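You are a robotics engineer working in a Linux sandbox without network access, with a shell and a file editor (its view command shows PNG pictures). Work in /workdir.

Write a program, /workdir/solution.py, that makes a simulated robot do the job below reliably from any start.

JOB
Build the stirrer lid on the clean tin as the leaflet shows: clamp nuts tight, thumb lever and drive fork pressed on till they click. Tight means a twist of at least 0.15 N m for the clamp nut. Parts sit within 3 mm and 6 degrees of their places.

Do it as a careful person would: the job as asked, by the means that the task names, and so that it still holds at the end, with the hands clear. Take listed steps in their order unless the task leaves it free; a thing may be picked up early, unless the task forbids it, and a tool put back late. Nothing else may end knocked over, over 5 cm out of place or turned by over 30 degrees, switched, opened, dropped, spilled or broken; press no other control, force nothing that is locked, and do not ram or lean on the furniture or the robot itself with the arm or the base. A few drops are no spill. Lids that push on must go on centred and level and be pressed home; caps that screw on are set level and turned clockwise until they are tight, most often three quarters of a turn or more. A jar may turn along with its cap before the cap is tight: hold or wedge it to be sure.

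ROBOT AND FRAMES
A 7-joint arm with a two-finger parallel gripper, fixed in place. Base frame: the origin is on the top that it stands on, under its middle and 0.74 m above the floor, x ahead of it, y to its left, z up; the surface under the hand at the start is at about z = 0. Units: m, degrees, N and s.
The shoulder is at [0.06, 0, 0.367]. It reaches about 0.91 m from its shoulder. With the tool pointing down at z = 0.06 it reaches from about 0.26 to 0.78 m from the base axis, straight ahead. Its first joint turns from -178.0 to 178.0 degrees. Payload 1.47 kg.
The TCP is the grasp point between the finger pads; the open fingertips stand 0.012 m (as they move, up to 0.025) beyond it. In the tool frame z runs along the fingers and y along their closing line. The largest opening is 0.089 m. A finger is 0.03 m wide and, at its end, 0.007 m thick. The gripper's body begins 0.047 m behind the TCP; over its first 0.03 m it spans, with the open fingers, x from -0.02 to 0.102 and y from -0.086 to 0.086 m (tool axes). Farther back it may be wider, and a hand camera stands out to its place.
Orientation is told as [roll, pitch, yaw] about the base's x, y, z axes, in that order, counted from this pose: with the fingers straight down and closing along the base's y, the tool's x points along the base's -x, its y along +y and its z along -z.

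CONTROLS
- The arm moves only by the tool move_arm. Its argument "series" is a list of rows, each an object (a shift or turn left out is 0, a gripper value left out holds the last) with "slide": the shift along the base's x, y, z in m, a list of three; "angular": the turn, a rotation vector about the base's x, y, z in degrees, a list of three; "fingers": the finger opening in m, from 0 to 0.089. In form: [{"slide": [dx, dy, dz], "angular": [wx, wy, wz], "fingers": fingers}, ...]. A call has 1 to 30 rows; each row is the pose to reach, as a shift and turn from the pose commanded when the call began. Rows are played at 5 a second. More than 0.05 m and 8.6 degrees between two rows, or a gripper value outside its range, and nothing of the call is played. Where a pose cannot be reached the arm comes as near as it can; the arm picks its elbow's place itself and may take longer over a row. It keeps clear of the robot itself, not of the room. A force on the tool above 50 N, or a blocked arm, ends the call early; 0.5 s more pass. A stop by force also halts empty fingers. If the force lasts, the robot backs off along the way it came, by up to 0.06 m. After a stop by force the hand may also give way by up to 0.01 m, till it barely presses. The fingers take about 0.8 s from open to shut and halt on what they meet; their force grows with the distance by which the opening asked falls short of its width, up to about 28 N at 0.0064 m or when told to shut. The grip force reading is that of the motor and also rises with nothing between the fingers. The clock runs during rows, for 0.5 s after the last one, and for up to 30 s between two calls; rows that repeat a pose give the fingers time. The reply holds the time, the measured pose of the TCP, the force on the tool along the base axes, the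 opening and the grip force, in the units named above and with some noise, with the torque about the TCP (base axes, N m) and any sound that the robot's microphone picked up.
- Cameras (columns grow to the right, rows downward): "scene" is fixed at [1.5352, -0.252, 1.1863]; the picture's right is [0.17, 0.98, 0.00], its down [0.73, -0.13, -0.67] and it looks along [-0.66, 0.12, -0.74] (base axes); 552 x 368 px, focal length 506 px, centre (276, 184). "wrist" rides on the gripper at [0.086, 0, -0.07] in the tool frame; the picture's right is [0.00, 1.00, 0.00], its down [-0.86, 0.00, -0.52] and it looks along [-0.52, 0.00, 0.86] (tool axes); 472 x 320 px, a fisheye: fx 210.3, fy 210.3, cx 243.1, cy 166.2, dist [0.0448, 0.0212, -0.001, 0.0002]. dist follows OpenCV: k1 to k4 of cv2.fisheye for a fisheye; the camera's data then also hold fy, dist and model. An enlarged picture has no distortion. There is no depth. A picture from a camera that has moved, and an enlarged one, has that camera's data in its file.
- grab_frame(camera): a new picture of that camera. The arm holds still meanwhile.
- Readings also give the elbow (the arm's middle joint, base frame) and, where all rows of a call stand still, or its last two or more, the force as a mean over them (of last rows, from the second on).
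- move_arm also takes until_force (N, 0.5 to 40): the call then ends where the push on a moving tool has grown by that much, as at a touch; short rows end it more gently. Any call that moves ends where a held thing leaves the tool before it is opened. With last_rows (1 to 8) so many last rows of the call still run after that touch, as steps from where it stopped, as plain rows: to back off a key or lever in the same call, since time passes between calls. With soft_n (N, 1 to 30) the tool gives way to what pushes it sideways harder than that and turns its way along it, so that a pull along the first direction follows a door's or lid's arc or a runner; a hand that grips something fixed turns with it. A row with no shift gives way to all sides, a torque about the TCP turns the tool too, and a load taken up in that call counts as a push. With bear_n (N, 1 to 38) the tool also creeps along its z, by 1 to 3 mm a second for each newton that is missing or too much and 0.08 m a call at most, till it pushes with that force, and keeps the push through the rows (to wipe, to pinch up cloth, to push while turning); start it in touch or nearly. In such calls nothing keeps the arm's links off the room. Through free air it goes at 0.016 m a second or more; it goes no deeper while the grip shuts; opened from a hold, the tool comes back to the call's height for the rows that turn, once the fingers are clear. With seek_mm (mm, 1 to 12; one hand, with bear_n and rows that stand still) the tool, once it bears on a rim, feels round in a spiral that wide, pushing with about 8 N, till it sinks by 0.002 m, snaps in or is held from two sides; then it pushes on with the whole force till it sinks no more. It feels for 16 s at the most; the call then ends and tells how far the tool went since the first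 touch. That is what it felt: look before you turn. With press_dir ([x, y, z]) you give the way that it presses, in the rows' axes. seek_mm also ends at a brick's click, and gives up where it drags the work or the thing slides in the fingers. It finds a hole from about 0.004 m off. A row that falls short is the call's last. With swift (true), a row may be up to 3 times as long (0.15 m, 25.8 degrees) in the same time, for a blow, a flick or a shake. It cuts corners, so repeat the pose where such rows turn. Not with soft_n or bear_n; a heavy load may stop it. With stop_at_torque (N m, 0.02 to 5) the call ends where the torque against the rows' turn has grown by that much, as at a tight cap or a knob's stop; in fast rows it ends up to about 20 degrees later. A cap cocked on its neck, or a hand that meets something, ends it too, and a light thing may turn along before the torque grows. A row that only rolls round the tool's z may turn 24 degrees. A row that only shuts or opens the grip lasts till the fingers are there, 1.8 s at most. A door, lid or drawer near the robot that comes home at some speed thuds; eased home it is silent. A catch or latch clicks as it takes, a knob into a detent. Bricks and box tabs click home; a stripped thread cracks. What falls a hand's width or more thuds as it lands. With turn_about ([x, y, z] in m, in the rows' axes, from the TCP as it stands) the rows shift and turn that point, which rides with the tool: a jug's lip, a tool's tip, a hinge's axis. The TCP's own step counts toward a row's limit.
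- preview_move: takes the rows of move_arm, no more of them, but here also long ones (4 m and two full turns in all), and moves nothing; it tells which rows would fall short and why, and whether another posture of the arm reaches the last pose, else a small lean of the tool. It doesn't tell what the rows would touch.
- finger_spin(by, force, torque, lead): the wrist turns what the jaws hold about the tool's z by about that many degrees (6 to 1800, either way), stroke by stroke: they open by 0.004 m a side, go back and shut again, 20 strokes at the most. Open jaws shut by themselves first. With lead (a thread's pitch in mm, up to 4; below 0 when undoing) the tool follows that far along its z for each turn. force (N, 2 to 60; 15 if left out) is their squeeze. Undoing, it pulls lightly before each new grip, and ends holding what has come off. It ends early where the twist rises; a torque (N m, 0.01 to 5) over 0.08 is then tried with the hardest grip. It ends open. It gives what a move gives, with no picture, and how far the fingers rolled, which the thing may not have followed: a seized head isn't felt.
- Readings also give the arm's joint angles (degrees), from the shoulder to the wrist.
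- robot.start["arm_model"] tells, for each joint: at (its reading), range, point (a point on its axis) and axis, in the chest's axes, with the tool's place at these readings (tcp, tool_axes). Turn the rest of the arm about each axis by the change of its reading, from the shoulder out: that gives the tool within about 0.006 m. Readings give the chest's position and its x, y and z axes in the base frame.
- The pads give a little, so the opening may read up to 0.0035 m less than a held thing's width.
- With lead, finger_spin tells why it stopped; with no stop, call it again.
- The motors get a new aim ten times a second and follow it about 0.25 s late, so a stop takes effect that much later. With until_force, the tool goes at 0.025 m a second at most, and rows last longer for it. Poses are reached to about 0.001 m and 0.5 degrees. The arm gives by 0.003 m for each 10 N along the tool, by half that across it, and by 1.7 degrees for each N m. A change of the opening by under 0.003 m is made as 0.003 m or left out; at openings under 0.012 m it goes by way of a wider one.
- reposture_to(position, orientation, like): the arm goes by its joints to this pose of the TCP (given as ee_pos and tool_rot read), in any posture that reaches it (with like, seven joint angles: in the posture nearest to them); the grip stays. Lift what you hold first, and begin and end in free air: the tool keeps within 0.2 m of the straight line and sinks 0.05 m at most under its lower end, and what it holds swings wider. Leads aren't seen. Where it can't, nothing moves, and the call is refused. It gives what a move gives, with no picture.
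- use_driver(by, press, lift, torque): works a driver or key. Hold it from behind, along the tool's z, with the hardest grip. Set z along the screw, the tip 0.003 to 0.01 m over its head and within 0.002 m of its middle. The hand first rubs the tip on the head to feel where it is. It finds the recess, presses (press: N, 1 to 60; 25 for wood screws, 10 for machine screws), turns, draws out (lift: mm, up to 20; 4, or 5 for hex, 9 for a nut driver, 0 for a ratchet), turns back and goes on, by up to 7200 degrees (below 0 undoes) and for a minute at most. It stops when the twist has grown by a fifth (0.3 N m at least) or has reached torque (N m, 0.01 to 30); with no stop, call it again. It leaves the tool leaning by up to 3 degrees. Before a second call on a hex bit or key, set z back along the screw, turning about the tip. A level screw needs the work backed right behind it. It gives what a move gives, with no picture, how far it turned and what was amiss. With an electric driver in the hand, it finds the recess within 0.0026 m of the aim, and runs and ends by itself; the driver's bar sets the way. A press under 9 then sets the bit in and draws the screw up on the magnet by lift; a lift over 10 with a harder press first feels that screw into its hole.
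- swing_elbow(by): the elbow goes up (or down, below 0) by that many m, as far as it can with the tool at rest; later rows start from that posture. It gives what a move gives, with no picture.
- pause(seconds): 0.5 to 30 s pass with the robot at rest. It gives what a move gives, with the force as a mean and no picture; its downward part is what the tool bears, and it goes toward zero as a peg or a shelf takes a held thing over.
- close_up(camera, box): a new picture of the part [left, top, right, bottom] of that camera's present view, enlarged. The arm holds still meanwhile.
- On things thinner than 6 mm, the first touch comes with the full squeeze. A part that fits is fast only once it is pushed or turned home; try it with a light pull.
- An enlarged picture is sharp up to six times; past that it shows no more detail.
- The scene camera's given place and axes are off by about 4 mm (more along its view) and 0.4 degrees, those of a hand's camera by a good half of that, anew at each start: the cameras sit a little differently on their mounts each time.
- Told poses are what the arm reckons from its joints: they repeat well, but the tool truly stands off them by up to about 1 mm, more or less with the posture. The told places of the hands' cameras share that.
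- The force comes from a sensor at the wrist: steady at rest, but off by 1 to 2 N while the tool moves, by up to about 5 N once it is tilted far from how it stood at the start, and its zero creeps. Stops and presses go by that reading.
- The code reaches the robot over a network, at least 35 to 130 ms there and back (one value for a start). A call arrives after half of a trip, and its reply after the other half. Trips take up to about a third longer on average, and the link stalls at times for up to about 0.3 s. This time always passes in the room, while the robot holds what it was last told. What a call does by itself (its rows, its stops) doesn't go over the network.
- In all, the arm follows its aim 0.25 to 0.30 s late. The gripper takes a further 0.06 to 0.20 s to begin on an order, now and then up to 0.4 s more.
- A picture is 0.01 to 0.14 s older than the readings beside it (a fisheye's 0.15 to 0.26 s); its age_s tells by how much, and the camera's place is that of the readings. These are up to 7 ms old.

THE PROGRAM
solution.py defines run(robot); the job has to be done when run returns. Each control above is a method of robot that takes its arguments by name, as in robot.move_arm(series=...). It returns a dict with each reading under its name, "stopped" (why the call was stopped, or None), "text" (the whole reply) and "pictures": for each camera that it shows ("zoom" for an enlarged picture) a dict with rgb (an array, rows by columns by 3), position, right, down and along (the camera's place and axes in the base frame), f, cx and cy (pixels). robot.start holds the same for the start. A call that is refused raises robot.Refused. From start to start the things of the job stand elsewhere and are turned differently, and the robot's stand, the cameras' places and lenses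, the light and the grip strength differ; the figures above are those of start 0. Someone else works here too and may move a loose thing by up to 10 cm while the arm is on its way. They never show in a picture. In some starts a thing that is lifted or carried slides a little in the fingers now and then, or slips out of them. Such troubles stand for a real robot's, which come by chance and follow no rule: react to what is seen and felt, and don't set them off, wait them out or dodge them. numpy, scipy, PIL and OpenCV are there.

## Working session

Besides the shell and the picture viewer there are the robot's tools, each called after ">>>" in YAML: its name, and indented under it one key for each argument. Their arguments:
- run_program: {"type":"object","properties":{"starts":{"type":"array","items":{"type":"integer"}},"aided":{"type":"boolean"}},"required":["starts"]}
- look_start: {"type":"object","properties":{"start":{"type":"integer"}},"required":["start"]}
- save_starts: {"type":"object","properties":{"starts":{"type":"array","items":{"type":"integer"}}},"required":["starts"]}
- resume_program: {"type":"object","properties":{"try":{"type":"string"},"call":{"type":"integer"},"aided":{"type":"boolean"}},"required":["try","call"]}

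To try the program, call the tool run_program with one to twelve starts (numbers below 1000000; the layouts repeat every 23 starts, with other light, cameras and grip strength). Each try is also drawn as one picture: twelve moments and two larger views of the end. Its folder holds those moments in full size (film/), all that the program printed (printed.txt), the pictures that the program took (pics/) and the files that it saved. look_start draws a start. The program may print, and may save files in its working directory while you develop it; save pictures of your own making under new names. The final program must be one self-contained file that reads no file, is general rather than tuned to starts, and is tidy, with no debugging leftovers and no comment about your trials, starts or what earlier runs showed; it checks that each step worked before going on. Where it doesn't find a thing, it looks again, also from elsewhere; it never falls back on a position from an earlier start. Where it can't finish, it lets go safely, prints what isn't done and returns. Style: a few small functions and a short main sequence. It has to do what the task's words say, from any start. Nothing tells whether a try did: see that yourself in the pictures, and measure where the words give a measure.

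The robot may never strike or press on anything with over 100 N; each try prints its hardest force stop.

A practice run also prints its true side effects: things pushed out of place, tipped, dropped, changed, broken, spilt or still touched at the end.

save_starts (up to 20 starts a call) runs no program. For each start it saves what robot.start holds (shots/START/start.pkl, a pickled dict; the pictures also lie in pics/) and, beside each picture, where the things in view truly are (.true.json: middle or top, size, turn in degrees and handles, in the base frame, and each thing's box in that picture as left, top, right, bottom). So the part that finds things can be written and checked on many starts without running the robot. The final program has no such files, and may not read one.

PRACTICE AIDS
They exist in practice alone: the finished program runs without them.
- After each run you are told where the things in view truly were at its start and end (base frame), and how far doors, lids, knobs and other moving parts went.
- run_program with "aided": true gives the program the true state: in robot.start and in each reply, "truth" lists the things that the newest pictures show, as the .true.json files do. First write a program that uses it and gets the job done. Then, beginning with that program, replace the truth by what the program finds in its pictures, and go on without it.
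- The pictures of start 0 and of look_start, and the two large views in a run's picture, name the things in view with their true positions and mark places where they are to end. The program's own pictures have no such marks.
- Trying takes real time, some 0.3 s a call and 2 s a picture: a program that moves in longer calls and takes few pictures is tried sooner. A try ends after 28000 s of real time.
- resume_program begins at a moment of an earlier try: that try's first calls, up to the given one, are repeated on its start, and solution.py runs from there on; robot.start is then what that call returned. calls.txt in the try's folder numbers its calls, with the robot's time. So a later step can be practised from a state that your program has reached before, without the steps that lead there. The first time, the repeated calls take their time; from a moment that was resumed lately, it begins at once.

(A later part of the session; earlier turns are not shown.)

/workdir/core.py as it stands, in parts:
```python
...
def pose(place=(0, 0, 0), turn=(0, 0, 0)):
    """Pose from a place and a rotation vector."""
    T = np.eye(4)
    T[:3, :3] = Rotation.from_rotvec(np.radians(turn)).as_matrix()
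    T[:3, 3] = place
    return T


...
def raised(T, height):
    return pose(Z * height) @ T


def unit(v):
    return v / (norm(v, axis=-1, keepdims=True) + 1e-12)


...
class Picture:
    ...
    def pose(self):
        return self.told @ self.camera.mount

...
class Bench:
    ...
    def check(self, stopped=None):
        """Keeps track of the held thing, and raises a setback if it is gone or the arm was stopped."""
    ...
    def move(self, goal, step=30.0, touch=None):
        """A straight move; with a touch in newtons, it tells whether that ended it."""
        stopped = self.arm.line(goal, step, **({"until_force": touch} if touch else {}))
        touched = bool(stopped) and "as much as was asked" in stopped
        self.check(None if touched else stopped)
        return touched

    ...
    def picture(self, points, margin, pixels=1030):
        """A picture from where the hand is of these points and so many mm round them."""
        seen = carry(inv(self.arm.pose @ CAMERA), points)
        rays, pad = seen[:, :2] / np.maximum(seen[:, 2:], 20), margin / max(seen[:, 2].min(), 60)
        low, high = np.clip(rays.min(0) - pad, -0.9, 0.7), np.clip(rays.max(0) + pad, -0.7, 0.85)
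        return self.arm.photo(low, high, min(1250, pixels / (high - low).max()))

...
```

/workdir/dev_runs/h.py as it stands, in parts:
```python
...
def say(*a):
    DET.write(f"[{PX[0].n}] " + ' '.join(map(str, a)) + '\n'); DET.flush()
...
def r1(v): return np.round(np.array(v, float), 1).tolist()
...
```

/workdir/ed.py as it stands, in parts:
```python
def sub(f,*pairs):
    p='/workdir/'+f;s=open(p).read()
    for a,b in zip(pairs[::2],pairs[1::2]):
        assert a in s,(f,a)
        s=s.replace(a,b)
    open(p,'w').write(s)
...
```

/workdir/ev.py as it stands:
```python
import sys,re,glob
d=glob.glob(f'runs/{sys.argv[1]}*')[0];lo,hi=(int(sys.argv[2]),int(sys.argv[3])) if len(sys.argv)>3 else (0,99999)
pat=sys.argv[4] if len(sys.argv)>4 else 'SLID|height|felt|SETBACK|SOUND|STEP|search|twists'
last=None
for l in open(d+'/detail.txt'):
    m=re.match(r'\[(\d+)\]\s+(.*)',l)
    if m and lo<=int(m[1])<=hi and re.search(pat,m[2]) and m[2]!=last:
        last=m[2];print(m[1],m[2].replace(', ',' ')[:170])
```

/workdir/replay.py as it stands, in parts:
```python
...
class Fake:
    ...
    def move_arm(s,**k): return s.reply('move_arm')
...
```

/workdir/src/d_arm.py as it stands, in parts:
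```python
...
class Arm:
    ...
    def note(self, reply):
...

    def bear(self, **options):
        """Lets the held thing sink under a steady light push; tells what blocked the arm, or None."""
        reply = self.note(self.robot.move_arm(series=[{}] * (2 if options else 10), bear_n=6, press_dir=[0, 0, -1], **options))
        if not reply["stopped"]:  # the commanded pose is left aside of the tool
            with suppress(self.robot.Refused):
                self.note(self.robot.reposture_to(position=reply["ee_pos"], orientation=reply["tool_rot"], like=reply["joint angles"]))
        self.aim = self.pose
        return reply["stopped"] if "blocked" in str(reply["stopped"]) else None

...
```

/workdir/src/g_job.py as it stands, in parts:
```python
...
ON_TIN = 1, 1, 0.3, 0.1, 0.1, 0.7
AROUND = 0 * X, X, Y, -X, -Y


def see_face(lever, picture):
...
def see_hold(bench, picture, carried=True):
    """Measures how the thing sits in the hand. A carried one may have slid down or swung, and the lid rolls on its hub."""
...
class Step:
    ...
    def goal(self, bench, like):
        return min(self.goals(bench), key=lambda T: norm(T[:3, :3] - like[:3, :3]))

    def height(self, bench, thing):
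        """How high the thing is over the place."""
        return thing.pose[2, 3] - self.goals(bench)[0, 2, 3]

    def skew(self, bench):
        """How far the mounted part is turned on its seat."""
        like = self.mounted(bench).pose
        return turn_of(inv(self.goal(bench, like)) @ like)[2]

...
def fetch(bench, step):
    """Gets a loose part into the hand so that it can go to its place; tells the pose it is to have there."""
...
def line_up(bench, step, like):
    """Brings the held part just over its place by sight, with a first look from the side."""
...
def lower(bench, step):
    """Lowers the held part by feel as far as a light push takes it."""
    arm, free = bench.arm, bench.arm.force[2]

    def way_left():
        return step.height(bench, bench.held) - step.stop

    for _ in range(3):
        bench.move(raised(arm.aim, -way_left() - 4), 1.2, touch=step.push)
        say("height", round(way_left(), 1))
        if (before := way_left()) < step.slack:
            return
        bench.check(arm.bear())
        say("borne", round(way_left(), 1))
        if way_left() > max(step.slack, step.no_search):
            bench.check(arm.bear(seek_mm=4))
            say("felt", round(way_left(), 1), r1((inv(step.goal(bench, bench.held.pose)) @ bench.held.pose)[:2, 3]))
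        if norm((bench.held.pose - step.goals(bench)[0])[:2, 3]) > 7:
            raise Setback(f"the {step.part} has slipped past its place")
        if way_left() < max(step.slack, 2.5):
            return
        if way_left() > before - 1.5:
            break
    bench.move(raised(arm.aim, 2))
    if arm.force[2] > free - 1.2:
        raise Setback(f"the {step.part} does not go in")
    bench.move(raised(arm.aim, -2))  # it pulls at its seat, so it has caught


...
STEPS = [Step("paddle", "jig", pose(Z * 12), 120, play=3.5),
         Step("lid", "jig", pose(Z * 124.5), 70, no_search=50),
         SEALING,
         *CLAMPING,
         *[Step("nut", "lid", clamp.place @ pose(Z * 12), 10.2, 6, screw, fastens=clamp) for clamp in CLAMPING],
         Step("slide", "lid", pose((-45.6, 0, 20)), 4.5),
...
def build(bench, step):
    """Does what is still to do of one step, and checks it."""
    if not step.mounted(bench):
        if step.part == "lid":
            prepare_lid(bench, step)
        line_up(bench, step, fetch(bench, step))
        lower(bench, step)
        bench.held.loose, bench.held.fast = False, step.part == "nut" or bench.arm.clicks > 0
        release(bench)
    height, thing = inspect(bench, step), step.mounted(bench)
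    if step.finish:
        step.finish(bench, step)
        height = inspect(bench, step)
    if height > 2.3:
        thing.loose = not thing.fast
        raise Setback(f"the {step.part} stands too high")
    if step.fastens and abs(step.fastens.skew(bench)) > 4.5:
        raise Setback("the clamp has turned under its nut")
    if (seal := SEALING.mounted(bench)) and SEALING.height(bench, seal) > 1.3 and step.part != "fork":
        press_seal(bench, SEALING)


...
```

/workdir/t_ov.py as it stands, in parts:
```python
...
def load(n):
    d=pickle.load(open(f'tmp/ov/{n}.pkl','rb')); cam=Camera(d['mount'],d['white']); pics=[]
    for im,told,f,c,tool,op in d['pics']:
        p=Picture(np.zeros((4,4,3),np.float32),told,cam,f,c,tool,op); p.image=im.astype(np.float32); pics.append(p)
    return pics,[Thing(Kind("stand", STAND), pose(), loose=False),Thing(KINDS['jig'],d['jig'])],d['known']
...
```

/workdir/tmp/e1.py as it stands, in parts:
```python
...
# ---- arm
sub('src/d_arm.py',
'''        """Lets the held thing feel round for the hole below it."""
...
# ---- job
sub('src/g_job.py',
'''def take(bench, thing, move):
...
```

```bash
cd /workdir && python3 ev.py 050_start36 1235 1340 '.' | grep -v WATCH | cut -c1-170 | head -60; sed -n '1256,1263p' runs/050_start36/log.txt | cut -c1-260; for s in 35 36 40; do echo == $s; python3 ev.py 050_start$s 0 9999 'STEP \d+ (nut|slide)|SKEW|SETBACK'| tr '\n' ';'; echo; done
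```

```text
1236 line 4 left[0.3 0.1 5.1] f[0.6 -0.4 1.5] w0.0 stopped in row 13: the force o 
1237 line  left[0.4 0.1 1.9] f[-0.9 -0.4 5.3] w0.0  
1237 push [0.6 0.2 2.0] [-1.5 -0.1 4.5]
1238 line  left[0.7 0.0 3.8] f[-1.8 0.2 8.9] w0.0  
1238 push [0.6 0.0 1.9] [-2.4 0.4 8.1]
1239 line  left[1.1 0.2 5.7] f[-3.2 -1.2 12.8] w0.0  
1239 push [0.7 0.2 1.8] [-3.8 -1.0 12.1]
1240 SOUND {'heard': 'snap'}
1240 line  left[1.2 0.1 7.0] f[-3.6 -0.7 14.8] w0.0  
1240 push [0.2 0.0 1.1] [-4.2 -0.4 14.1]
1244 line  left[0.7 0.2 -0.6] f[0.2 -0.1 0.6] w0.0  
1247 line  left[0.4 0.1 -0.6] f[0.1 -0.3 0.7] w0.0  
1248 lid [-0.1 -0.5 0.1 0.0 -0.0 -0.1] 0.6
1248 INSPECT lever [0.5 -0.3 0.8] [-1.4 -0.2 -0.0] 0.77
1248 fit seal n2 s0.75 d[-0.3 -0.2 -0.4] r[-0.2 -0.2 -0.0] at[497.0 -1.5 165.0]
1248 DONE 13 lever 2333s [0.5 -0.3 0.8 0.0 0.0 -0.0]
1248 STEP 14 fork
1248 plan fork [712.1 -327.5 8.0] None
1249 grip 48.2 -> 47.6 0.0N f[0.1 -0.4 0.4]
1254 fit fork n1 s0.65 d[0.7 1.3 -0.1] r[-0.0 -0.0 -0.1] at[712.8 -326.2 7.9]
1257 fit fork n2 s0.70 d[-0.1 -0.1 -0.1] r[-0.0 -0.0 0.2] at[712.7 -326.4 7.8]
1259 line 5 left[0.3 0.1 0.2] f[0.0 -0.3 0.6] w47.6  
1260 STOP stopped in row 1: the force on the tool passed its limit at 50 N (the readings are from after the stop); the c
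1260 grip 0.0 -> 20.0 28.2N f[-0.4 -0.2 1.6]
1261 line 8 left[0.7 0.0 1.2] f[1.0 -0.6 1.7] w20.0  
1262 grip 47.2 -> 47.2 0.1N f[0.2 -0.1 0.9]
1275 search fork [(0.55 [673.2 -286.5 7.6] [0.0 1.0 -0.2])]
1275 plan fork [673.2 -286.5 7.6] c6.3 w48 t42/-59 to[496.8 -2.6 184.6] at[-5.2 0.0 25.1]
1276 grip 56.0 -> 56.0 0.0N f[0.1 -0.4 0.4]
1280 fit fork n1 s0.58 d[-0.1 0.6 -0.1] r[0.0 -0.0 -0.2] at[673.1 -285.9 7.5]
1283 fit fork n2 s0.64 d[0.0 0.1 -0.3] r[0.0 -0.0 0.0] at[673.1 -285.9 7.2]
1285 line 5 left[0.2 -0.2 0.1] f[0.1 -0.4 0.4] w56.0  
1286 grip 0.0 -> 48.0 27.9N f[0.1 -0.4 0.5]
1288 fit fork n1 s0.58 d[0.1 0.0 -0.0] r[-0.0 -0.2 -0.1] at[673.2 -285.9 7.4] hand
1294 line  left[0.6 -0.4 -0.1] f[0.2 -0.5 -0.2] w48.0  
1298 fit lid n1 s0.09 d[0.2 0.3 -0.1] r[0.0 -0.0 0.1] at[478.5 16.0 151.3]
1298 fit fork n1 s0.64 d[0.4 0.6 -0.1] r[-0.0 0.2 0.1] at[515.3 -21.2 235.6] hand
1298 SLID [-0.4 -0.0 0.9 -0.1 4.0 0.0] 0.68
1299 line  left[-0.6 0.2 0.4] f[0.2 -0.6 0.2] w48.0  
1303 fit lid n2 s0.08 d[0.1 0.0 -0.1] r[0.0 -0.0 -0.2] at[478.6 16.0 151.3]
1303 fit fork n1 s0.61 d[0.4 0.2 -0.0] r[0.0 0.2 0.0] at[496.2 -2.4 235.9] hand
1308 fit lid n3 s0.09 d[0.1 -0.0 -0.0] r[-0.0 -0.0 -0.2] at[478.7 16.0 151.2]
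1308 fit fork n1 s0.62 d[0.1 0.1 -0.0] r[-0.0 0.2 0.0] at[497.4 -2.2 220.4] hand
1310 line 4 left[0.3 0.1 3.4] f[-0.4 -0.7 1.3] w48.0 stopped in row 14: the force o 
1310 height -0.1
1311 grip 55.0 -> 55.2 0.1N f[-0.1 -0.7 0.5]
1313 line  left[0.0 0.6 -0.4] f[-0.0 -0.7 0.6] w55.2  
1319 lid [0.1 0.1 0.2 -0.0 0.0 0.0] 0.58
1319 INSPECT fork [-0.0 0.3 -0.2] [-0.4 0.2 -1.8] 0.56
1319 fit seal n2 s0.76 d[0.7 -0.3 0.6] r[-0.5 -0.1 -0.1] at[497.5 -1.9 165.8]
1320 grip 0.0 -> 0.0 22.9N f[-0.0 -0.7 0.7]
1323 line 4 left[0.8 -0.2 3.9] f[-0.1 -0.8 1.2] w0.0 stopped in row 13: the force o 
1324 line  left[0.1 0.2 2.0] f[0.7 -1.0 4.1] w0.0  
1324 push [0.7 -0.0 0.9] [0.6 -0.5 3.9]
1325 line  left[0.8 0.0 3.9] f[-1.4 -0.1 8.1] w0.0  
1325 push [1.3 -0.2 0.8] [-1.6 0.4 7.9]
1326 line  left[1.2 -0.1 5.8] f[-0.9 -0.6 11.0] w0.0  
1326 push [1.2 -0.2 0.7] [-1.0 -0.1 10.8]
1327 line  left[1.7 -0.1 7.8] f[-2.8 -0.6 14.8] w0.0  
1327 push [1.3 -0.2 0.7] [-2.9 -0.0 14.7]
1256 close_up {'camera': 'wrist'} rows=0 
1257 close_up {'camera': 'wrist'} rows=0 
1258 move_arm {} rows=4 t=1715.3 ee_pos=[714.3, -323.4, 39.0] tool_rot=[-0.1, 20.6, 170.0] ft_force=[0.3, -0.2, 1.0] mean force=[0.27, -0.41, 0.76] ft_torque=[0.06, 0.1, 0.01] width=47.6 gripper_force=0.1
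1259 move_arm {'until_force': 5} rows=7 t=1717.3 ee_pos=[714.3, -323.4, 31.6] tool_rot=[0.0, 20.6, 170.0] ft_force=[-0.1, -0.2, 0.7] mean force=[0.03, -0.32, 0.65] ft_torque=[0.06, 0.04, 0.01] width=47.6 gripper_force=0.1
1260 move_arm {} rows=1 t=1718.4 ee_pos=[714.8, -324.0, 33.6] tool_rot=[0.0, 20.8, 170.0] ft_force=[-0.5, -0.4, 3.7] mean force=[-0.36, -0.15, 1.65] ft_torque=[0.1, -0.05, 0.03] width=20.0 gripper_force=28.2 STOP stopped in row 1: the force on the tool passed 
1261 move_arm {'until_force': 8} rows=12 t=1721.4 ee_pos=[675.8, -292.5, 33.7] tool_rot=[-0.1, 20.6, 170.0] ft_force=[1.0, -0.2, 1.3] mean force=[1.04, -0.6, 1.73] ft_torque=[0.07, 0.03, -0.01] width=20.0 gripper_force=28.0
1262 move_arm {} rows=1 t=1722.6 ee_pos=[675.8, -292.6, 33.0] tool_rot=[-0.1, 20.6, 170.0] ft_force=[0.2, 0.0, 0.9] mean force=[0.16, -0.12, 0.89] ft_torque=[0.04, 0.09, 0.0] width=47.2 gripper_force=0.1
1263 move_arm {} rows=6 t=1724.4 ee_pos=[675.6, -292.3, 63.2] tool_rot=[-0.1, 20.6, 170.0] ft_force=[-0.2, 0.0, 0.5] mean force=[0.03, -0.11, 0.49] ft_torque=[0.03, 0.02, 0.0] width=47.2 gripper_force=0.0
== 35
311 SETBACK the clamp lies otherwise than it seemed;510 STEP 7 nut;577 SKEW -1.3 0.8;627 SKEW -0.6 0.69;627 STEP 8 nut;692 SKEW -0.4 0.73;740 SKEW -0.3 0.73;740 STEP 9 nut;810 SKEW -0.3 0.79;857 SKEW -4.8 0.8;857 SETBACK the clamp has turned under its nut;863 SKEW -4.9 0.81;902 SKEW 0.6 0.79;902 STEP 10 nut;991 SKEW -0.3 0.79;1039 SKEW 0.1 0.7;1039 STEP 11 slide;
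== 36
176 SETBACK (harness) the lid does not sit right;539 STEP 7 nut;606 SKEW 0.8 0.77;653 SKEW -1.8 0.81;653 STEP 8 nut;718 SKEW -3.2 0.78;774 SKEW -0.0 0.82;774 STEP 9 nut;862 SKEW 0.4 0.77;910 SKEW 1.3 0.75;910 STEP 10 nut;1000 SKEW -2.0 0.75;1056 SKEW 4.6 0.79;1056 SETBACK the clamp has turned under its nut;1062 SKEW 4.7 0.78;1099 SKEW -1.4 0.78;1099 STEP 11 slide;
== 40
178 SETBACK (harness) the lid does not sit right;556 STEP 7 nut;620 SKEW -0.3 0.85;667 SKEW 0.1 0.77;667 STEP 8 nut;735 SKEW -1.0 0.76;781 SKEW -0.5 0.82;781 STEP 9 nut;846 SKEW 0.1 0.82;895 SKEW -0.0 0.84;895 STEP 10 nut;983 SKEW -4.0 0.77;1043 SKEW 6.5 0.81;1043 SETBACK the clamp has turned under its nut;1049 SKEW 6.3 0.84;1085 SKEW -1.4 0.8;1085 STEP 11 slide;1174 SETBACK the lever lies otherwise than it seemed;
```

```bash
cd /workdir && python3 - <<'E'
from ed import *
sub('src/d_arm.py','''    def bear(self, **options):
        """Lets the held thing sink under a steady light push; tells what blocked the arm, or None."""
        reply = self.note(self.robot.move_arm(series=[{}] * (2 if options else 10), bear_n=6, press_dir=[0, 0, -1], **options))
''','''    def bear(self, shifts, **options):
        """Lets the held thing sink under a steady light push while the hand is shifted; tells what blocked the arm, or None."""
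        rows = [{"slide": list(shift / 1000)} for shift in shifts]
        reply = self.note(self.robot.move_arm(series=rows, bear_n=6, press_dir=[0, 0, -1], **options))
''')
sub('src/g_job.py','''        bench.check(arm.bear())
        say("borne", round(way_left(), 1))
        if way_left() > max(step.slack, step.no_search):
            bench.check(arm.bear(seek_mm=4))
''','''        bench.check(arm.bear([0 * X] * 10))
        say("borne", round(way_left(), 1))
        if way_left() > max(step.slack, 2):
            bench.check(arm.bear(WIGGLE))
            say("wiggled", round(way_left(), 1))
        if way_left() > max(step.slack, step.no_search):
            bench.check(arm.bear([0 * X] * 2, seek_mm=4))
''','''AROUND = 0 * X, X, Y, -X, -Y
''','''AROUND = 0 * X, X, Y, -X, -Y
WIGGLE = [0 * X] * 2 + [size * way for way in (X, Y, unit(X + Y), unit(X - Y)) for size in (2, 2, 0, -2, -2, 0, 0)]
''','abs(step.fastens.skew(bench)) > 4.5','abs(step.fastens.skew(bench)) > 3.2')
E
cat >> dev_runs/h.py <<'E'
def fork_test(b, offsets, mode):
    st = STEPS[14]; arm = b.arm; like = fetch(b, st)
    def pad():
        r = arm.robot.grab_frame(camera='scene'); return [t['yaw'] for t in r['truth'] if 'paddle' in t['name']]
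    left = lambda: round(st.height(b, b.held) - st.stop, 1)
    line_up(b, st, like); top = arm.aim; print('paddle', pad())
    for off in offsets:
        b.move(pose((*off, 0)) @ top, 10); b.move(raised(arm.aim, -left() - 4), 1.2, touch=4); out = [off, left()]
        if left() > 3:
            if mode == 'wiggle':
                arm.bear([0 * X] * 10); out += ['b', left(), r1(arm.force)]
                if left() > 3: arm.bear(WIGGLE); out += ['w', left()]
            if left() > 3: t = arm.reply['t']; arm.bear([0 * X] * 2, seek_mm=4); out += ['s', left(), round(arm.reply['t'] - t)]
        out += [r1(arm.force), pad()]; print(*out, flush=True)
        b.move(raised(arm.aim, 14), 3)
        see_hold(b, b.picture(b.held.points, 8)); top = raised(st.goal(b, like), st.entry + 3) @ inv(b.hold)
        if arm.clicks: print('clicked'); return
E
python3 build.py "b=restore(robot,'/workdir/runs/050_start39/st14.pkl')
offs=[(0,0),(1.5,0),(0,1.5),(-1.5,0),(0,-1.5),(2,2),(-2,2),(-2,-2),(2,-2)]
fork_test(b,offs,'wiggle')"; python3 -c "
import pickle;print(pickle.load(open('/workdir/runs/050_start39/st14.pkl','rb'))['n'])"; grep -c REFUSED runs/050_start39/detail.txt; tail -1 runs/050_start39/calls.txt; tail -1 runs/050_start39/log.txt | cut -c1-60
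```

```text
1085
0
1159 1643.5 s move_arm
1159 move_arm {} rows=3 t=1643.5 ee_pos=[466.2, 216.0, 530.2
```

```bash
cd /workdir && ls && tail -80 solution.py
```

```text
__pycache__
build.py
cm.py
core.py
detail.txt
dev.py
dev_runs
devlib.py
ed.py
ev.py
final.py
lg.py
lib0.py
log.txt
m1.py
m2.py
meas.py
mont.py
pics
py
replay.py
runs
sh.py
shots
solution.py
src
start0
t_close.py
t_fall.py
t_flip.py
t_ov.py
t_over.py
t_plan.py
t_rand.py
t_ribs.py
t_survey.py
t_zoom.py
tcal.py
tcal2.py
tmp
            u = _best_fit(t, [t.pose], pictures, b.things, MOUNTED); o = inv(s.goal(b, u.pose)) @ u.pose
            out.append(f"{s.part[:3]}({norm(o[:2, 3]):.1f} z{o[2, 3]:.1f}" + (f" y{turn_of(o)[2]:.0f}" if t.kind.fold < 9 else '') + f" s{u.score * 10:.0f})")
    QUIET[0] -= 1; say('WATCH', *out)
def begin(robot):
    PX[0] = Proxy(robot); b = Bench(PX[0]); b.survey(); say('mount', p6(b.arm.camera.mount)); dump(b, 'st0.pkl'); print('survey', PX[0].n, round(time.time() - T0)); return b
def steps(b, first, last, go_on=False):
    for k in range(first, last):
        say('STEP', k, STEPS[k].part)
        try: persist(b, STEPS[k])
        except Exception as e:
            print('step', k, 'failed', repr(e), PX[0].n); say(traceback.format_exc())
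            if go_on and k > 1: continue
            return
        dump(b, f'st{k + 1}.pkl'); t = [t for t in b.things if t.kind.name == STEPS[k].part and not t.loose]
        G = b.all(STEPS[k].seat)[0].pose @ STEPS[k].place; t = min(t, key=lambda t: norm(t.pose[:3, 3] - G[:3, 3]))
        say('DONE', k, STEPS[k].part, f'{time.time() - T0:.0f}s', p6(inv(G) @ t.pose))
    withdraw(b); print('done', PX[0].n, round(time.time() - T0))
def with_drops(b, ks):
    """practice only: lets the part fall once in each of these steps"""
    rng = np.random.default_rng(int(1e4 * abs(sum(b.arm.robot.start["pictures"]["scene"]["position"])))); G = globals(); _take = G['take']; _persist = G['persist']; due = [0]
    def take(bench, thing, move):
        _take(bench, thing, move)
        if due[0] and thing.kind.name == due[0]:
            due[0] = 0; a = bench.arm; T = raised(a.aim, rng.uniform(30, 90)); w = rng.uniform(0, 6.28)
            bench.move(T); T = pose(T[:3, 3], rng.uniform(0, 30) * np.array([np.cos(w), np.sin(w), 0])) @ pose(-T[:3, 3]) @ T
            if thing.kind.shape.radius < 50 and bench.room(Relief(bench.without(thing)), T[None])[0] > 20: bench.move(T)
            say('DROP', thing.kind.name, r1(thing.middle)); a.grip(bench.width + 10); a.grip(0); a.wait(1); bench.check()
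    def persist(bench, step):
        due[0] = step.part if [s is step for s in STEPS].index(True) in ks else 0
        _persist(bench, step)
    G['take'], G['persist'] = take, persist
def skew_test(b):
    st = STEPS[10]; say('SKEWTEST'); yaw = 7 if b.arm.robot.start["pictures"]["scene"]["position"][2] * 1e4 % 2 < 1 else -7
    tool = upright_tool(b, st.fastens.goals(b)[0] @ turned(Z, yaw) @ pose((28, 0, 4.5)), 16)
    b.travel(raised(tool, 15), 31)
    if not b.move(tool, 2, touch=5): b.arm.grip(0); b.arm.wait(); say('pinch', yaw, r1(b.arm.force), b.arm.reply['ft_torque']); b.arm.grip(31)
    b.move(raised(b.arm.aim, 30), 8)
def unsquared(b):
    """practice only: the first nut of the next step is tightened without squaring"""
    G = globals(); _square = G['square']; first = [1]
    def square(bench, step):
        if first[0]: first[0] = 0; say('NOT SQUARED'); return
        _square(bench, step)
    G['square'] = square
def turn_lever_over(b):
    G = globals(); _see = G['see_face']; G['see_face'] = lambda *a: None
    t = b.all('lever')[0]; t.pose = t.pose @ pose(Z * 11.5, OVERTURNED); say('TURNING OVER')
    try: fetch(b, STEPS[13]); put_away(b)
    except Setback as e: say('harness setback', e)
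    G['see_face'] = _see; say('TURNED OVER')
def lid_trouble(b):
    """practice only: the lid is once taken to sit wrong"""
    G = globals(); _inspect = G['inspect']; first = [b.arm.robot.start["pictures"]["scene"]["position"][2] * 1e4 % 2 < 1]
    def inspect(bench, step):
        h = _inspect(bench, step)
        if step.part == 'lid' and first[0]:
            first[0] = 0; step.mounted(bench).loose = True; raise Setback('(harness) the lid does not sit right')
        return h
    G['inspect'] = inspect
def fork_test(b, offsets, mode):
    st = STEPS[14]; arm = b.arm; like = fetch(b, st)
    def pad():
        r = arm.robot.grab_frame(camera='scene'); return [t['yaw'] for t in r['truth'] if 'paddle' in t['name']]
    left = lambda: round(st.height(b, b.held) - st.stop, 1)
    line_up(b, st, like); top = arm.aim; print('paddle', pad())
    for off in offsets:
        b.move(pose((*off, 0)) @ top, 10); b.move(raised(arm.aim, -left() - 4), 1.2, touch=4); out = [off, left()]
        if left() > 3:
            if mode == 'wiggle':
                arm.bear([0 * X] * 10); out += ['b', left(), r1(arm.force)]
                if left() > 3: arm.bear(WIGGLE); out += ['w', left()]
            if left() > 3: t = arm.reply['t']; arm.bear([0 * X] * 2, seek_mm=4); out += ['s', left(), round(arm.reply['t'] - t)]
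        out += [r1(arm.force), pad()]; print(*out, flush=True)
        b.move(raised(arm.aim, 14), 3)
        see_hold(b, b.picture(b.held.points, 8)); top = raised(st.goal(b, like), st.entry + 3) @ inv(b.hold)
        if arm.clicks: print('clicked'); return
def run(robot):
    b=restore(robot,'/workdir/runs/050_start39/st14.pkl')
    offs=[(0,0),(1.5,0),(0,1.5),(-1.5,0),(0,-1.5),(2,2),(-2,2),(-2,-2),(2,-2)]
    fork_test(b,offs,'wiggle')
```

```bash
cd /workdir && cat src/g_job.py
```

```text
# ---------------------------------------------------------------- handling

FIRM = 1.5, 1, 0.1, 0.5, 1, 0.7  # how far off a thing may sit in the hand: level along the pads, across them, and upward
SLID = 0.15, 1, 5, 0.5, 5, 0.7
ROLLED = 1.5, 1, 0.1, 0.5, 1, 3
ON_TIN = 1, 1, 0.3, 0.1, 0.1, 0.7
AROUND = 0 * X, X, Y, -X, -Y
WIGGLE = [0 * X] * 2 + [size * way for way in (X, Y, unit(X + Y), unit(X - Y)) for size in (2, 2, 0, -2, -2, 0, 0)]


def see_face(lever, picture):
    """The lever has the same outline upside down; only its ribs tell which face is turned to the camera."""
    facing = lever.pose[:3, 2] @ unit(picture.eye - lever.middle)
    line = carry(lever.pose, np.linspace((46, 0, 5.75), (68, 0, 5.75), 50) + 6 * np.sign(facing) * Z)
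    if abs(facing) > 0.3 and picture.shows(line, []).all():
        ribbed = np.abs(np.diff(picture.sample(picture.project(line)[None])[0, :, 0])).mean() > 0.1
        if ribbed != (facing > 0):
            lever.pose = lever.pose @ pose(Z * 11.5, OVERTURNED)


def see_closely(bench, thing, pictures, reach):
    """Measures where the thing lies; it may be a little way off from where it seemed, or end for end."""
    starts = [pose(thing.middle + 4 * way, Z * angle) @ pose(-thing.middle) @ thing.pose for way in AROUND for angle in (0, 180)]
    fit(thing, pictures, bench.things, reach)
    if (other := best_fit(thing, starts, pictures, bench.things, ON_TABLE)).score > thing.score + 0.04:
        say("OTHER", p6(inv(thing.pose) @ other.pose), round(other.score, 2))
        thing.pose, thing.score = other.pose, other.score
    if thing.score < SURE:
        bench.lose(thing, "is not where it was")
    if thing.kind.name == "lever":
        see_face(thing, pictures[0])


def close_on(bench, thing, move):
    """Looks at the thing from close by and shuts the fingers on it."""
    arm, planned, pictures, bench.grasp = bench.arm, Thing(thing.kind, thing.pose), [], move.grasp
    bench.travel(raised(thing.pose @ move.grasp, 45), move.width + 2 * GAP)
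    for height, reach in [(26, 5), (8, 2)]:
        pictures.append(bench.picture(thing.points, 10))
        see_closely(bench, thing, pictures, reach)
        if norm(thing.middle - planned.middle) > 4 or norm(turn_of(thing.pose @ inv(planned.pose))) > 60:
            raise Setback(f"the {thing.kind.name} lies otherwise than it seemed")
        bench.move(raised(thing.pose @ move.grasp, height), 10)
    if bench.move(thing.pose @ move.grasp, 2, touch=5):
        bench.lose(thing, "cannot be reached as it seemed")
    arm.grip(0)
    bench.width = move.width


def take(bench, thing, move):
    """Grips the thing and lifts it a little, and out from under the plate of the robot's stand."""
    arm = bench.arm
    close_on(bench, thing, move)
    if abs(arm.opening + 1 - move.width) > 3:
        arm.grip(move.width + 2 * GAP)
        bench.lose(thing, "was missed by the grip")
    bench.held, bench.hold = thing, inv(move.grasp)
    bench.check()
    see_hold(bench, bench.picture(thing.points, 10), carried=False)
    bench.move(raised(arm.aim, 25), 6)
    if Relief(bench.all("stand")).under(thing.points, 8).any():
        relief, shifts = Relief(bench.without(thing)), [gone * way for gone in (15, 30, 50, 80) for way in COMPASS]
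        bench.move(pose(max(shifts, key=lambda shift: relief.room(thing.points + shift, 10) > 0)) @ arm.aim, 6, touch=5)


def see_hold(bench, picture, carried=True):
    """Measures how the thing sits in the hand. A carried one may have slid down or swung, and the lid rolls on its hub."""
    thing, tool = bench.held, bench.arm.pose
    pinch = pose(carry(tool, Z * 18), Z * np.degrees(np.arctan2(-tool[0, 1], tool[1, 1])))
    slips = [pinch @ pose(-drop * Z, swing * Y) @ inv(pinch) @ thing.pose for drop in (0, -4, 4, 8, 13) for swing in (0, -8, 8)]
    fit(thing, [picture], bench.things, 3, FIRM, pinch)
    if carried and (slid := best_fit(thing, slips, [picture], bench.things, SLID, pinch)).score > max(thing.score + 0.045, SURE):
        say("SLID", p6(inv(pinch) @ slid.pose @ inv(thing.pose) @ pinch), round(slid.score, 2))
        thing.pose, thing.score = slid.pose, slid.score
    if thing.kind.name == "lid":
        rolls = [pinch @ turned(Z, angle) @ inv(pinch) @ thing.pose for angle in (0, -4, 4, -8, 8, -13, 13)]
        if (rolled := best_fit(thing, rolls, [picture], bench.things, ROLLED, pinch)).score > max(thing.score, SURE):
            say("ROLLED", p6(inv(pinch) @ rolled.pose @ inv(thing.pose) @ pinch), round(rolled.score, 2))
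            thing.pose = rolled.pose
    bench.hold = inv(tool) @ thing.pose


def release(bench, opening=None):
    bench.held = None
    bench.arm.grip(opening or bench.width + 2 * GAP - 1)
    bench.move(raised(bench.arm.aim, 30), 8)


def set_down(bench, end):
    """Leaves the held thing on the table, or lets it go over it."""
    thing = bench.held
    bench.travel(raised(end @ inv(bench.hold), 25))
    see_hold(bench, bench.picture(thing.points, 10))
    bench.move(raised(end @ inv(bench.hold), 5), 10)
    bench.move(raised(end @ inv(bench.hold), -3), 0.7, touch=3)
    thing.pose = end
    release(bench)
    if thing.points[:, 2].min() > 1:
        bench.forget(thing)


def drag(bench, thing):
    """Pulls a thing out of a place where it cannot be gripped properly; it may turn on the way."""
    move = drag_move(bench.model, bench.table, bench.things, thing)
    if not move:
        bench.lose(thing, "cannot be gripped")
    close_on(bench, thing, move)
    bench.move(raised(move.end @ move.grasp, 1), 5, touch=8)
    thing.pose = bench.arm.pose @ inv(move.grasp)
    release(bench)
    bench.forget(thing)


def parking(bench, thing, relief):
    """The poses in which a thing can be left out of the way, and their costs."""
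    ends, costs = stations(free_spots(bench.model, bench.table, relief, thing), relief, thing.kind.shape, thing.kind.rests)
    if not len(ends):
        raise Setback(f"there is no room for the {thing.kind.name}")
    return ends, costs


def put_away(bench):
    """Leaves the held thing on a free spot, rather not where the hand has just met trouble."""
    thing, relief = bench.held, Relief(bench.without(bench.held))
    ends, costs = parking(bench, thing, relief)
    tools, widths = ends @ inv(bench.hold), np.full(len(ends), bench.width)
    costs = costs + rough_cost(bench.model, tools, widths) + 5 * (norm(ends[:, :3, 3] - thing.middle, axis=1) < 50)
    best = np.argsort(costs)[:100]
    costs = costs[best] + close_cost(bench.model, relief, tools[best], widths[best], {})
    set_down(bench, ends[best[costs.argmin()]])


# ---------------------------------------------------------------- the job

@dataclass
class Step:
    """A part goes to its place on the seat. Entry and stop are the heights over that place at which it begins to engage,
    and down to which it slides under a light push; the finish brings it home from there."""
    part: str
    seat: str
    place: np.ndarray
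    entry: float
    stop: float = 0
    finish: object = None
    push: float = 4
    slack: float = 1.2  # this far short of the stop it is surely engaged
    no_search: float = 2  # this near the stop the hand does not feel round; on the shaft that would turn the paddle
    play: float = 5.8  # by how many degrees it may be turned in the end
    fastens: object = None  # the step of the part that this one holds down

    def goals(self, bench):
        """The poses that the part may have in the end."""
        fold = KINDS[self.part].fold
        return np.array([bench.all(self.seat)[0].pose @ self.place @ turned(Z, 360 * k / fold) for k in range(fold)])

    def goal(self, bench, like):
        return min(self.goals(bench), key=lambda T: norm(T[:3, :3] - like[:3, :3]))

    def height(self, bench, thing):
        """How high the thing is over the place."""
        return thing.pose[2, 3] - self.goals(bench)[0, 2, 3]

    def skew(self, bench):
        """How far the mounted part is turned on its seat."""
        like = self.mounted(bench).pose
        return turn_of(inv(self.goal(bench, like)) @ like)[2]

    def mounted(self, bench):
        """The part that has been put there, if any."""
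        place = self.goals(bench)[0, :2, 3]
        return next((thing for thing in bench.all(self.part) if not thing.loose and norm(thing.pose[:2, 3] - place) < 15), None)


def make_room(bench, step):
    """Moves away the loose things that the hand could hardly get at once this part is in its place."""
    placed = Thing(KINDS[step.part], step.goals(bench)[0])
    for thing in bench.things:
        if thing.loose and thing.kind.pinches and thing.kind is not placed.kind and Relief([placed]).under(thing.points, 68).any():
            later, grasps = Relief([*bench.things, placed]), grasps_of(thing.kind)
            chance = best_move(bench.model, (later, later), grasps, thing.pose, thing.pose[None], [0])
            if not chance or chance.cost > 6:
                if move := best_move(bench.model, (Relief(bench.things), later), grasps, thing.pose, *parking(bench, thing, later)):
                    take(bench, thing, move)
                    set_down(bench, move.end)


def fetch(bench, step):
    """Gets a loose part into the hand so that it can go to its place; tells the pose it is to have there."""
    kind, goals = KINDS[step.part], step.goals(bench)
    poses, widths, costs = grasps_of(kind)
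    costs = costs + sum(2.0 * (np.sum(poses[:, :3, :3] * T[:3, :3], (1, 2)) > 2.95) for T in bench.shunned)
    fitting = (poses[:, 2, 2] < -0.999) & (norm(poses[:, :2, 3], axis=1) < 0.5) | (step.part != "nut")
    for tries in range(9):
        while len(bench.all(step.part)) < kind.count:
            bench.find(kind)
        plans = [(next_move(bench.model, bench.table, bench.things, thing, goals, (poses, widths, costs), fitting, tries), thing)
                 for thing in bench.all(step.part) if thing.loose]
        move, thing = min(plans, key=lambda plan: plan[0].cost if plan[0] else np.inf)
        if not move:
            drag(bench, thing)
            continue
        take(bench, thing, move)
        if np.abs(goals - move.end).sum((1, 2)).min() == 0:
            return move.end
        set_down(bench, move.end)
    raise Setback(f"the {step.part} does not come upright")


def line_up(bench, step, like):
    """Brings the held part just over its place by sight, with a first look from the side."""
    thing, seat, relief, pictures = bench.held, bench.all(step.seat)[0], Relief(bench.without(bench.held)), []

    def over(height, aside=0):
        return raised(step.goal(bench, like), step.entry + height) @ inv(bench.hold) @ pose(aside * Y)

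    lift = 25 + max(8 - bench.room(relief, np.array([over(25, aside) for aside in (0, 12, 25)])).min(), 0)
    bench.travel(over(lift, 25))
    for height in (lift, 10, 3):
        wanted = carry(step.goal(bench, like), thing.kind.shape.points)
        around = seat.points[norm(seat.points - wanted.mean(0), axis=1) < 40]
        pictures.append(bench.picture(np.vstack([thing.points, wanted, around]), 8))
        fit(seat, pictures, bench.things, 2, ON_TIN)
        see_hold(bench, pictures[-1])
        if relief.room(carry(over(-step.entry + step.stop), PALM_SKIN), 2) < 0:
            raise Setback(f"the {step.part} has swung in the fingers")
        bench.move(over(height), 10)


def lower(bench, step):
    """Lowers the held part by feel as far as a light push takes it."""
    arm, free = bench.arm, bench.arm.force[2]

    def way_left():
        return step.height(bench, bench.held) - step.stop

    for _ in range(3):
        bench.move(raised(arm.aim, -way_left() - 4), 1.2, touch=step.push)
        say("height", round(way_left(), 1))
        if (before := way_left()) < step.slack:
            return
        bench.check(arm.bear([0 * X] * 10))
        say("borne", round(way_left(), 1))
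        if way_left() > max(step.slack, 2):
            bench.check(arm.bear(WIGGLE))
            say("wiggled", round(way_left(), 1))
        if way_left() > max(step.slack, step.no_search):
            bench.check(arm.bear([0 * X] * 2, seek_mm=4))
            say("felt", round(way_left(), 1), r1((inv(step.goal(bench, bench.held.pose)) @ bench.held.pose)[:2, 3]))
        if norm((bench.held.pose - step.goals(bench)[0])[:2, 3]) > 7:
            raise Setback(f"the {step.part} has slipped past its place")
        if way_left() < max(step.slack, 2.5):
            return
        if way_left() > before - 1.5:
            break
    bench.move(raised(arm.aim, 2))
    if arm.force[2] > free - 1.2:
        raise Setback(f"the {step.part} does not go in")
    bench.move(raised(arm.aim, -2))  # it pulls at its seat, so it has caught


def see_lid(bench, pictures):
    """Measures anew where the lid sits in its play on the tin; what is mounted on it has gone along."""
    lid = bench.all("lid")[0]
    seen = best_fit(lid, [pose(1.5 * way) @ lid.pose for way in AROUND], pictures, bench.things, ON_TIN)
    say("  lid", p6(inv(lid.pose) @ seen.pose), round(seen.score, 2))
    for thing in filter(None, [step.mounted(bench) for step in STEPS if step.seat == "lid"]):
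        thing.pose = seen.pose @ inv(lid.pose) @ thing.pose
    lid.pose = seen.pose


def see_neighbours(bench, step, pictures):
    """Measures anew what may have moved in this step: the seal, and the clamp under a nut."""
    if step is not SEALING and SEALING.mounted(bench):
        fit(SEALING.mounted(bench), pictures, bench.things, 2, MOUNTED)
    if step.fastens:
        clamp, goal = step.fastens.mounted(bench), step.fastens.goals(bench)[0]
        seen = best_fit(clamp, [goal @ turned(Z, yaw) for yaw in (-5, 0, 5)], pictures, bench.things, (1, 1, 0.5, 0.5, 0.5, 8))
        clamp.pose = seen.pose if seen.score > SURE else clamp.pose
        say("SKEW", round(step.fastens.skew(bench), 1), round(seen.score, 2))


def look_at_build(bench, toward):
    """Pictures of all that is on the tin, from two sides that have a view of a point."""
    top = raised(bench.all("jig")[0].pose, 160)
    points = np.vstack([toward, carry(top, 65 * np.array([X, Y, -X, -Y, Z / 2]) - 20 * Z)])
    return bench.two_pictures(points, (top[:3, 3] + toward[toward[:, 2].argmax()]) / 2, 175, 515)


def inspect(bench, step):
    """Looks at the mounted part, in doubt more than once; tells how high it stands over its place."""
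    thing = step.mounted(bench)
    for _ in range(3):
        pictures = look_at_build(bench, thing.points)
        if step.seat == "lid":
            see_lid(bench, pictures)
        goal = step.goal(bench, thing.pose)
        starts = [thing.pose, *(raised(goal, height) for height in {0, 3, step.stop, step.entry})]
        starts += [thing.pose @ turned(Z, yaw) for yaw in (-35, -20, -9, 9, 20, 35) if thing.kind.fold != ROUND]
        seen = best_fit(thing, starts, pictures, bench.things, MOUNTED)
        shift, turn = (inv(goal) @ seen.pose)[:3, 3], turn_of(inv(goal) @ seen.pose) * (1, 1, thing.kind.fold != ROUND)
        say("INSPECT", step.part, r1(shift), r1(turn), round(seen.score, 2))
        if seen.score > SURE and norm(shift[:2]) < 2.7 and norm(turn) < step.play and shift[2] < step.stop + 3:
            thing.pose = goal @ pose(shift, turn * Z)
            watch(bench, pictures)
            see_neighbours(bench, step, pictures)
            return shift[2]
    if thing.fast:
        return step.height(bench, thing)
    if seen.score <= SURE:
        bench.lose(thing, "is not seen in its place")
    thing.pose, thing.loose = seen.pose, True
    raise Setback(f"the {step.part} does not sit right")


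def upright_tool(bench, frame, opening):
    """The easier of the two upright tool poses that have the fingertips at the frame and close along its y."""
    tools = np.array([frame @ pose(Z * fingertip(opening), Z * angle) @ DOWN for angle in (0, 180)])
    joints, reached = bench.model.postures(tools)
    return tools[np.argmin(np.abs(joints[:, 6]) + 9 * ~reached)]


def press(bench, step, top, opening=0, yaw=90, down_to=0):
    """Pushes straight down on the part's top with the fingertips, harder and harder, till it clicks or is that far down."""
    arm, thing = bench.arm, step.mounted(bench)
    home = upright_tool(bench, step.goals(bench)[0] @ pose(Z * top, Z * yaw), opening)
    bench.travel(raised(home, step.height(bench, thing) + 22), opening)
    free, clicks = arm.force, arm.clicks
    bench.move(raised(home, down_to - 3), 2, touch=4)
    while arm.clicks == clicks and (push := arm.force - free)[2] < 39:
        before = (arm.pose - home)[:3, 3]
        stopped = arm.line(pose((0.1 * push - 0.25 * before) * (1, 1, 0) - 2 * Z) @ arm.aim, 1)
        height = (arm.pose - home)[2, 3]
        say("push", r1((arm.pose - home)[:3, 3]), r1(arm.force - free))
        if stopped or height < (down_to or -4) or (opening and before[2] - 0.4 < height < 1.2):
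            break
    thing.pose = raised(step.goal(bench, thing.pose), max((arm.pose - home)[2, 3], 0))
    arm.line(raised(pose((arm.pose - home)[:3, 3]) @ home, 1), 1.5)
    if opening:
        arm.grip(opening + 6)
    bench.move(raised(arm.aim, 45))


def press_seal(bench, step):
    """Shut fingertips keep the seal level till the shaft is nearly through it; the rest goes astride the shaft."""
    if step.height(bench, step.mounted(bench)) > 26:
        press(bench, step, 14, down_to=25)
    press(bench, step, 14, opening=12.5, yaw=0)
    step.mounted(bench).fast = True


def click_on(bench, step, top):
    """Presses the part on unless it has clicked already; one that will not click is to be set on afresh."""
    thing = step.mounted(bench)
    for _ in range(2):
        if not bench.arm.clicks:
            press(bench, step, top)
    thing.fast, thing.loose = bench.arm.clicks > 0, bench.arm.clicks == 0
    if thing.loose:
        raise Setback(f"the {step.part} does not click")


def straighten(bench, frame, width):
    """Pinches the part at the frame, where it is so wide, so that it turns into line."""
    tool = upright_tool(bench, frame, width)
    bench.travel(raised(tool, 15), width + 11)
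    if not bench.move(tool, 2, touch=5):
        bench.arm.grip(0)
    release(bench, width + 11)


def press_fork(bench, step):
    """The fork turns freely on the shaft till it has clicked, so it is set straight first."""
    if abs(step.skew(bench)) > 2 and not bench.arm.clicks:
        straighten(bench, raised(step.goals(bench)[0], step.height(bench, step.mounted(bench)) + 13), 14)
    click_on(bench, step, 18.9)


def surround_nut(bench, step, twist):
    """Lowers the open fingers round the nut, with the last joint at this angle."""
    tool = pose(np.r_[step.goals(bench)[0, :2, 3], step.mounted(bench).pose[2, 3] + 18.5 + FINGERTIP]) @ DOWN
    tool = tool @ turned(Z, twist - np.degrees(bench.model.postures(tool)[0][0, 6]))
    bench.travel(raised(tool, 20), 29)
    if bench.move(tool, 2, touch=5):
        raise Setback("the hand met the nut")


def square(bench, step):
    """Sets the clamp under the nut straight by its outer end; a nut that is down is eased first."""
    if step.height(bench, step.mounted(bench)) < 2:
        surround_nut(bench, step, 90)
        bench.arm.grip(0)
        bench.arm.roll(-200, -0.5, step=10)
        release(bench, 29)
    straighten(bench, step.fastens.goals(bench)[0] @ pose((28, 0, 4.5)), 16)


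def screw(bench, step):
    """Runs the nut down stroke by stroke on a straight clamp, and then tightens it in small steps."""
    arm, nut = bench.arm, step.mounted(bench)
    if abs(step.fastens.skew(bench)) > 1.5:
        square(bench, step)
    surround_nut(bench, step, -150)
    idle, twists = [], []
    while len(idle) < 13:
        idle.append(arm.reply["ft_torque"][2])
        arm.grip(0)
        if arm.opening < 17:
            arm.grip(29)
            bench.lose(nut, "is not on its stud")
        if arm.roll(280, 0.8, stop_at_torque=0.1):
            break
        arm.grip(29)
        arm.roll(-280, step=23.5)
    while len(twists) < 9 and np.sum(np.array(twists) > 0.19) < 2:
        arm.roll(4, step=2)
        twists.append(arm.reply["ft_torque"][2] - np.mean(idle))
    say("twists", len(idle), r1(np.array(twists) * 100))
    release(bench, 29)
    if np.sort(twists)[-2:].mean() < 0.16:
        nut.fast, nut.loose = max(twists) >= 0.07, max(twists) < 0.07
        raise Setback("the nut is not tight")
    nut.pose = step.goal(bench, nut.pose)


MOUNTED = 2, 2, 3, 2, 2, 4
SEALING = Step("seal", "lid", pose(Z * 32.5), 38, 34, press_seal, push=8)
CLAMPING = [Step("clamp", "lid", T @ pose((44, 0, 14.8)), 22.2, slack=5) for T in STUDS]
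STEPS = [Step("paddle", "jig", pose(Z * 12), 120, play=3.5),
         Step("lid", "jig", pose(Z * 124.5), 70, no_search=50),
         SEALING,
         *CLAMPING,
         *[Step("nut", "lid", clamp.place @ pose(Z * 12), 10.2, 6, screw, fastens=clamp) for clamp in CLAMPING],
         Step("slide", "lid", pose((-45.6, 0, 20)), 4.5),
         Step("spring", "lid", pose((61.9, 0, 25.5)), 10, slack=3.5),
         Step("lever", "lid", pose((30, 0, 44)), 9, 1.5, partial(click_on, top=11.5), slack=2.7),
         Step("fork", "lid", pose(Z * 59.5), 11.5, 1.5, press_fork, slack=3)]


def prepare_lid(bench, step):
    """Clears the way for the lid. After trouble with it, the paddle is uncovered and checked once more."""
    if bench.shunned:
        if not bench.all("lid"):
            bench.find(KINDS["lid"])
        if bench.all("lid")[0].pose[2, 3] > 100:
            fetch(bench, step)
            put_away(bench)
        build(bench, STEPS[0])
    make_room(bench, step)


def build(bench, step):
    """Does what is still to do of one step, and checks it."""
    if not step.mounted(bench):
        if step.part == "lid":
            prepare_lid(bench, step)
        line_up(bench, step, fetch(bench, step))
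        lower(bench, step)
        bench.held.loose, bench.held.fast = False, step.part == "nut" or bench.arm.clicks > 0
        release(bench)
    height, thing = inspect(bench, step), step.mounted(bench)
    if step.finish:
        step.finish(bench, step)
        height = inspect(bench, step)
    if height > 2.3:
        thing.loose = not thing.fast
        raise Setback(f"the {step.part} stands too high")
    if step.fastens and abs(step.fastens.skew(bench)) > 3.2:
        raise Setback("the clamp has turned under its nut")
    if (seal := SEALING.mounted(bench)) and SEALING.height(bench, seal) > 1.3 and step.part != "fork":
        press_seal(bench, SEALING)


def persist(bench, step):
    """Tries a step again after each setback, with another grasp if there is one."""
    bench.shunned, bench.arm.clicks = [], 0
    for _ in range(12):
        try:
            if bench.held:
                put_away(bench)
            return build(bench, step)
        except Setback as setback:
            print(f"Trying again: {setback}.")
            say("SETBACK", setback)
            bench.shunned.append(bench.grasp)
    raise DeadEnd(f"the {step.part} does not come to its place")


def withdraw(bench):
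    """Leaves what the hand may still hold on the table, and takes the hand away."""
    with suppress(Setback):
        if bench.held:
            put_away(bench)
    with suppress(Setback):
        if bench.held:
            bench.move(raised(bench.arm.aim, -bench.held.points[:, 2].min() - 3), 2, touch=3)
            release(bench)
        bench.travel(bench.lookout(*LOOKOUTS[0][:2], 28))


def run(robot):
    bench, left = Bench(robot), list(STEPS)
    try:
        bench.survey()
        while left:
            persist(bench, left[0])
            left.pop(0)
    except Exception as trouble:
        print(f"Giving up: {trouble}. Not done: {', '.join(step.part for step in left)}.")
    withdraw(bench)
```

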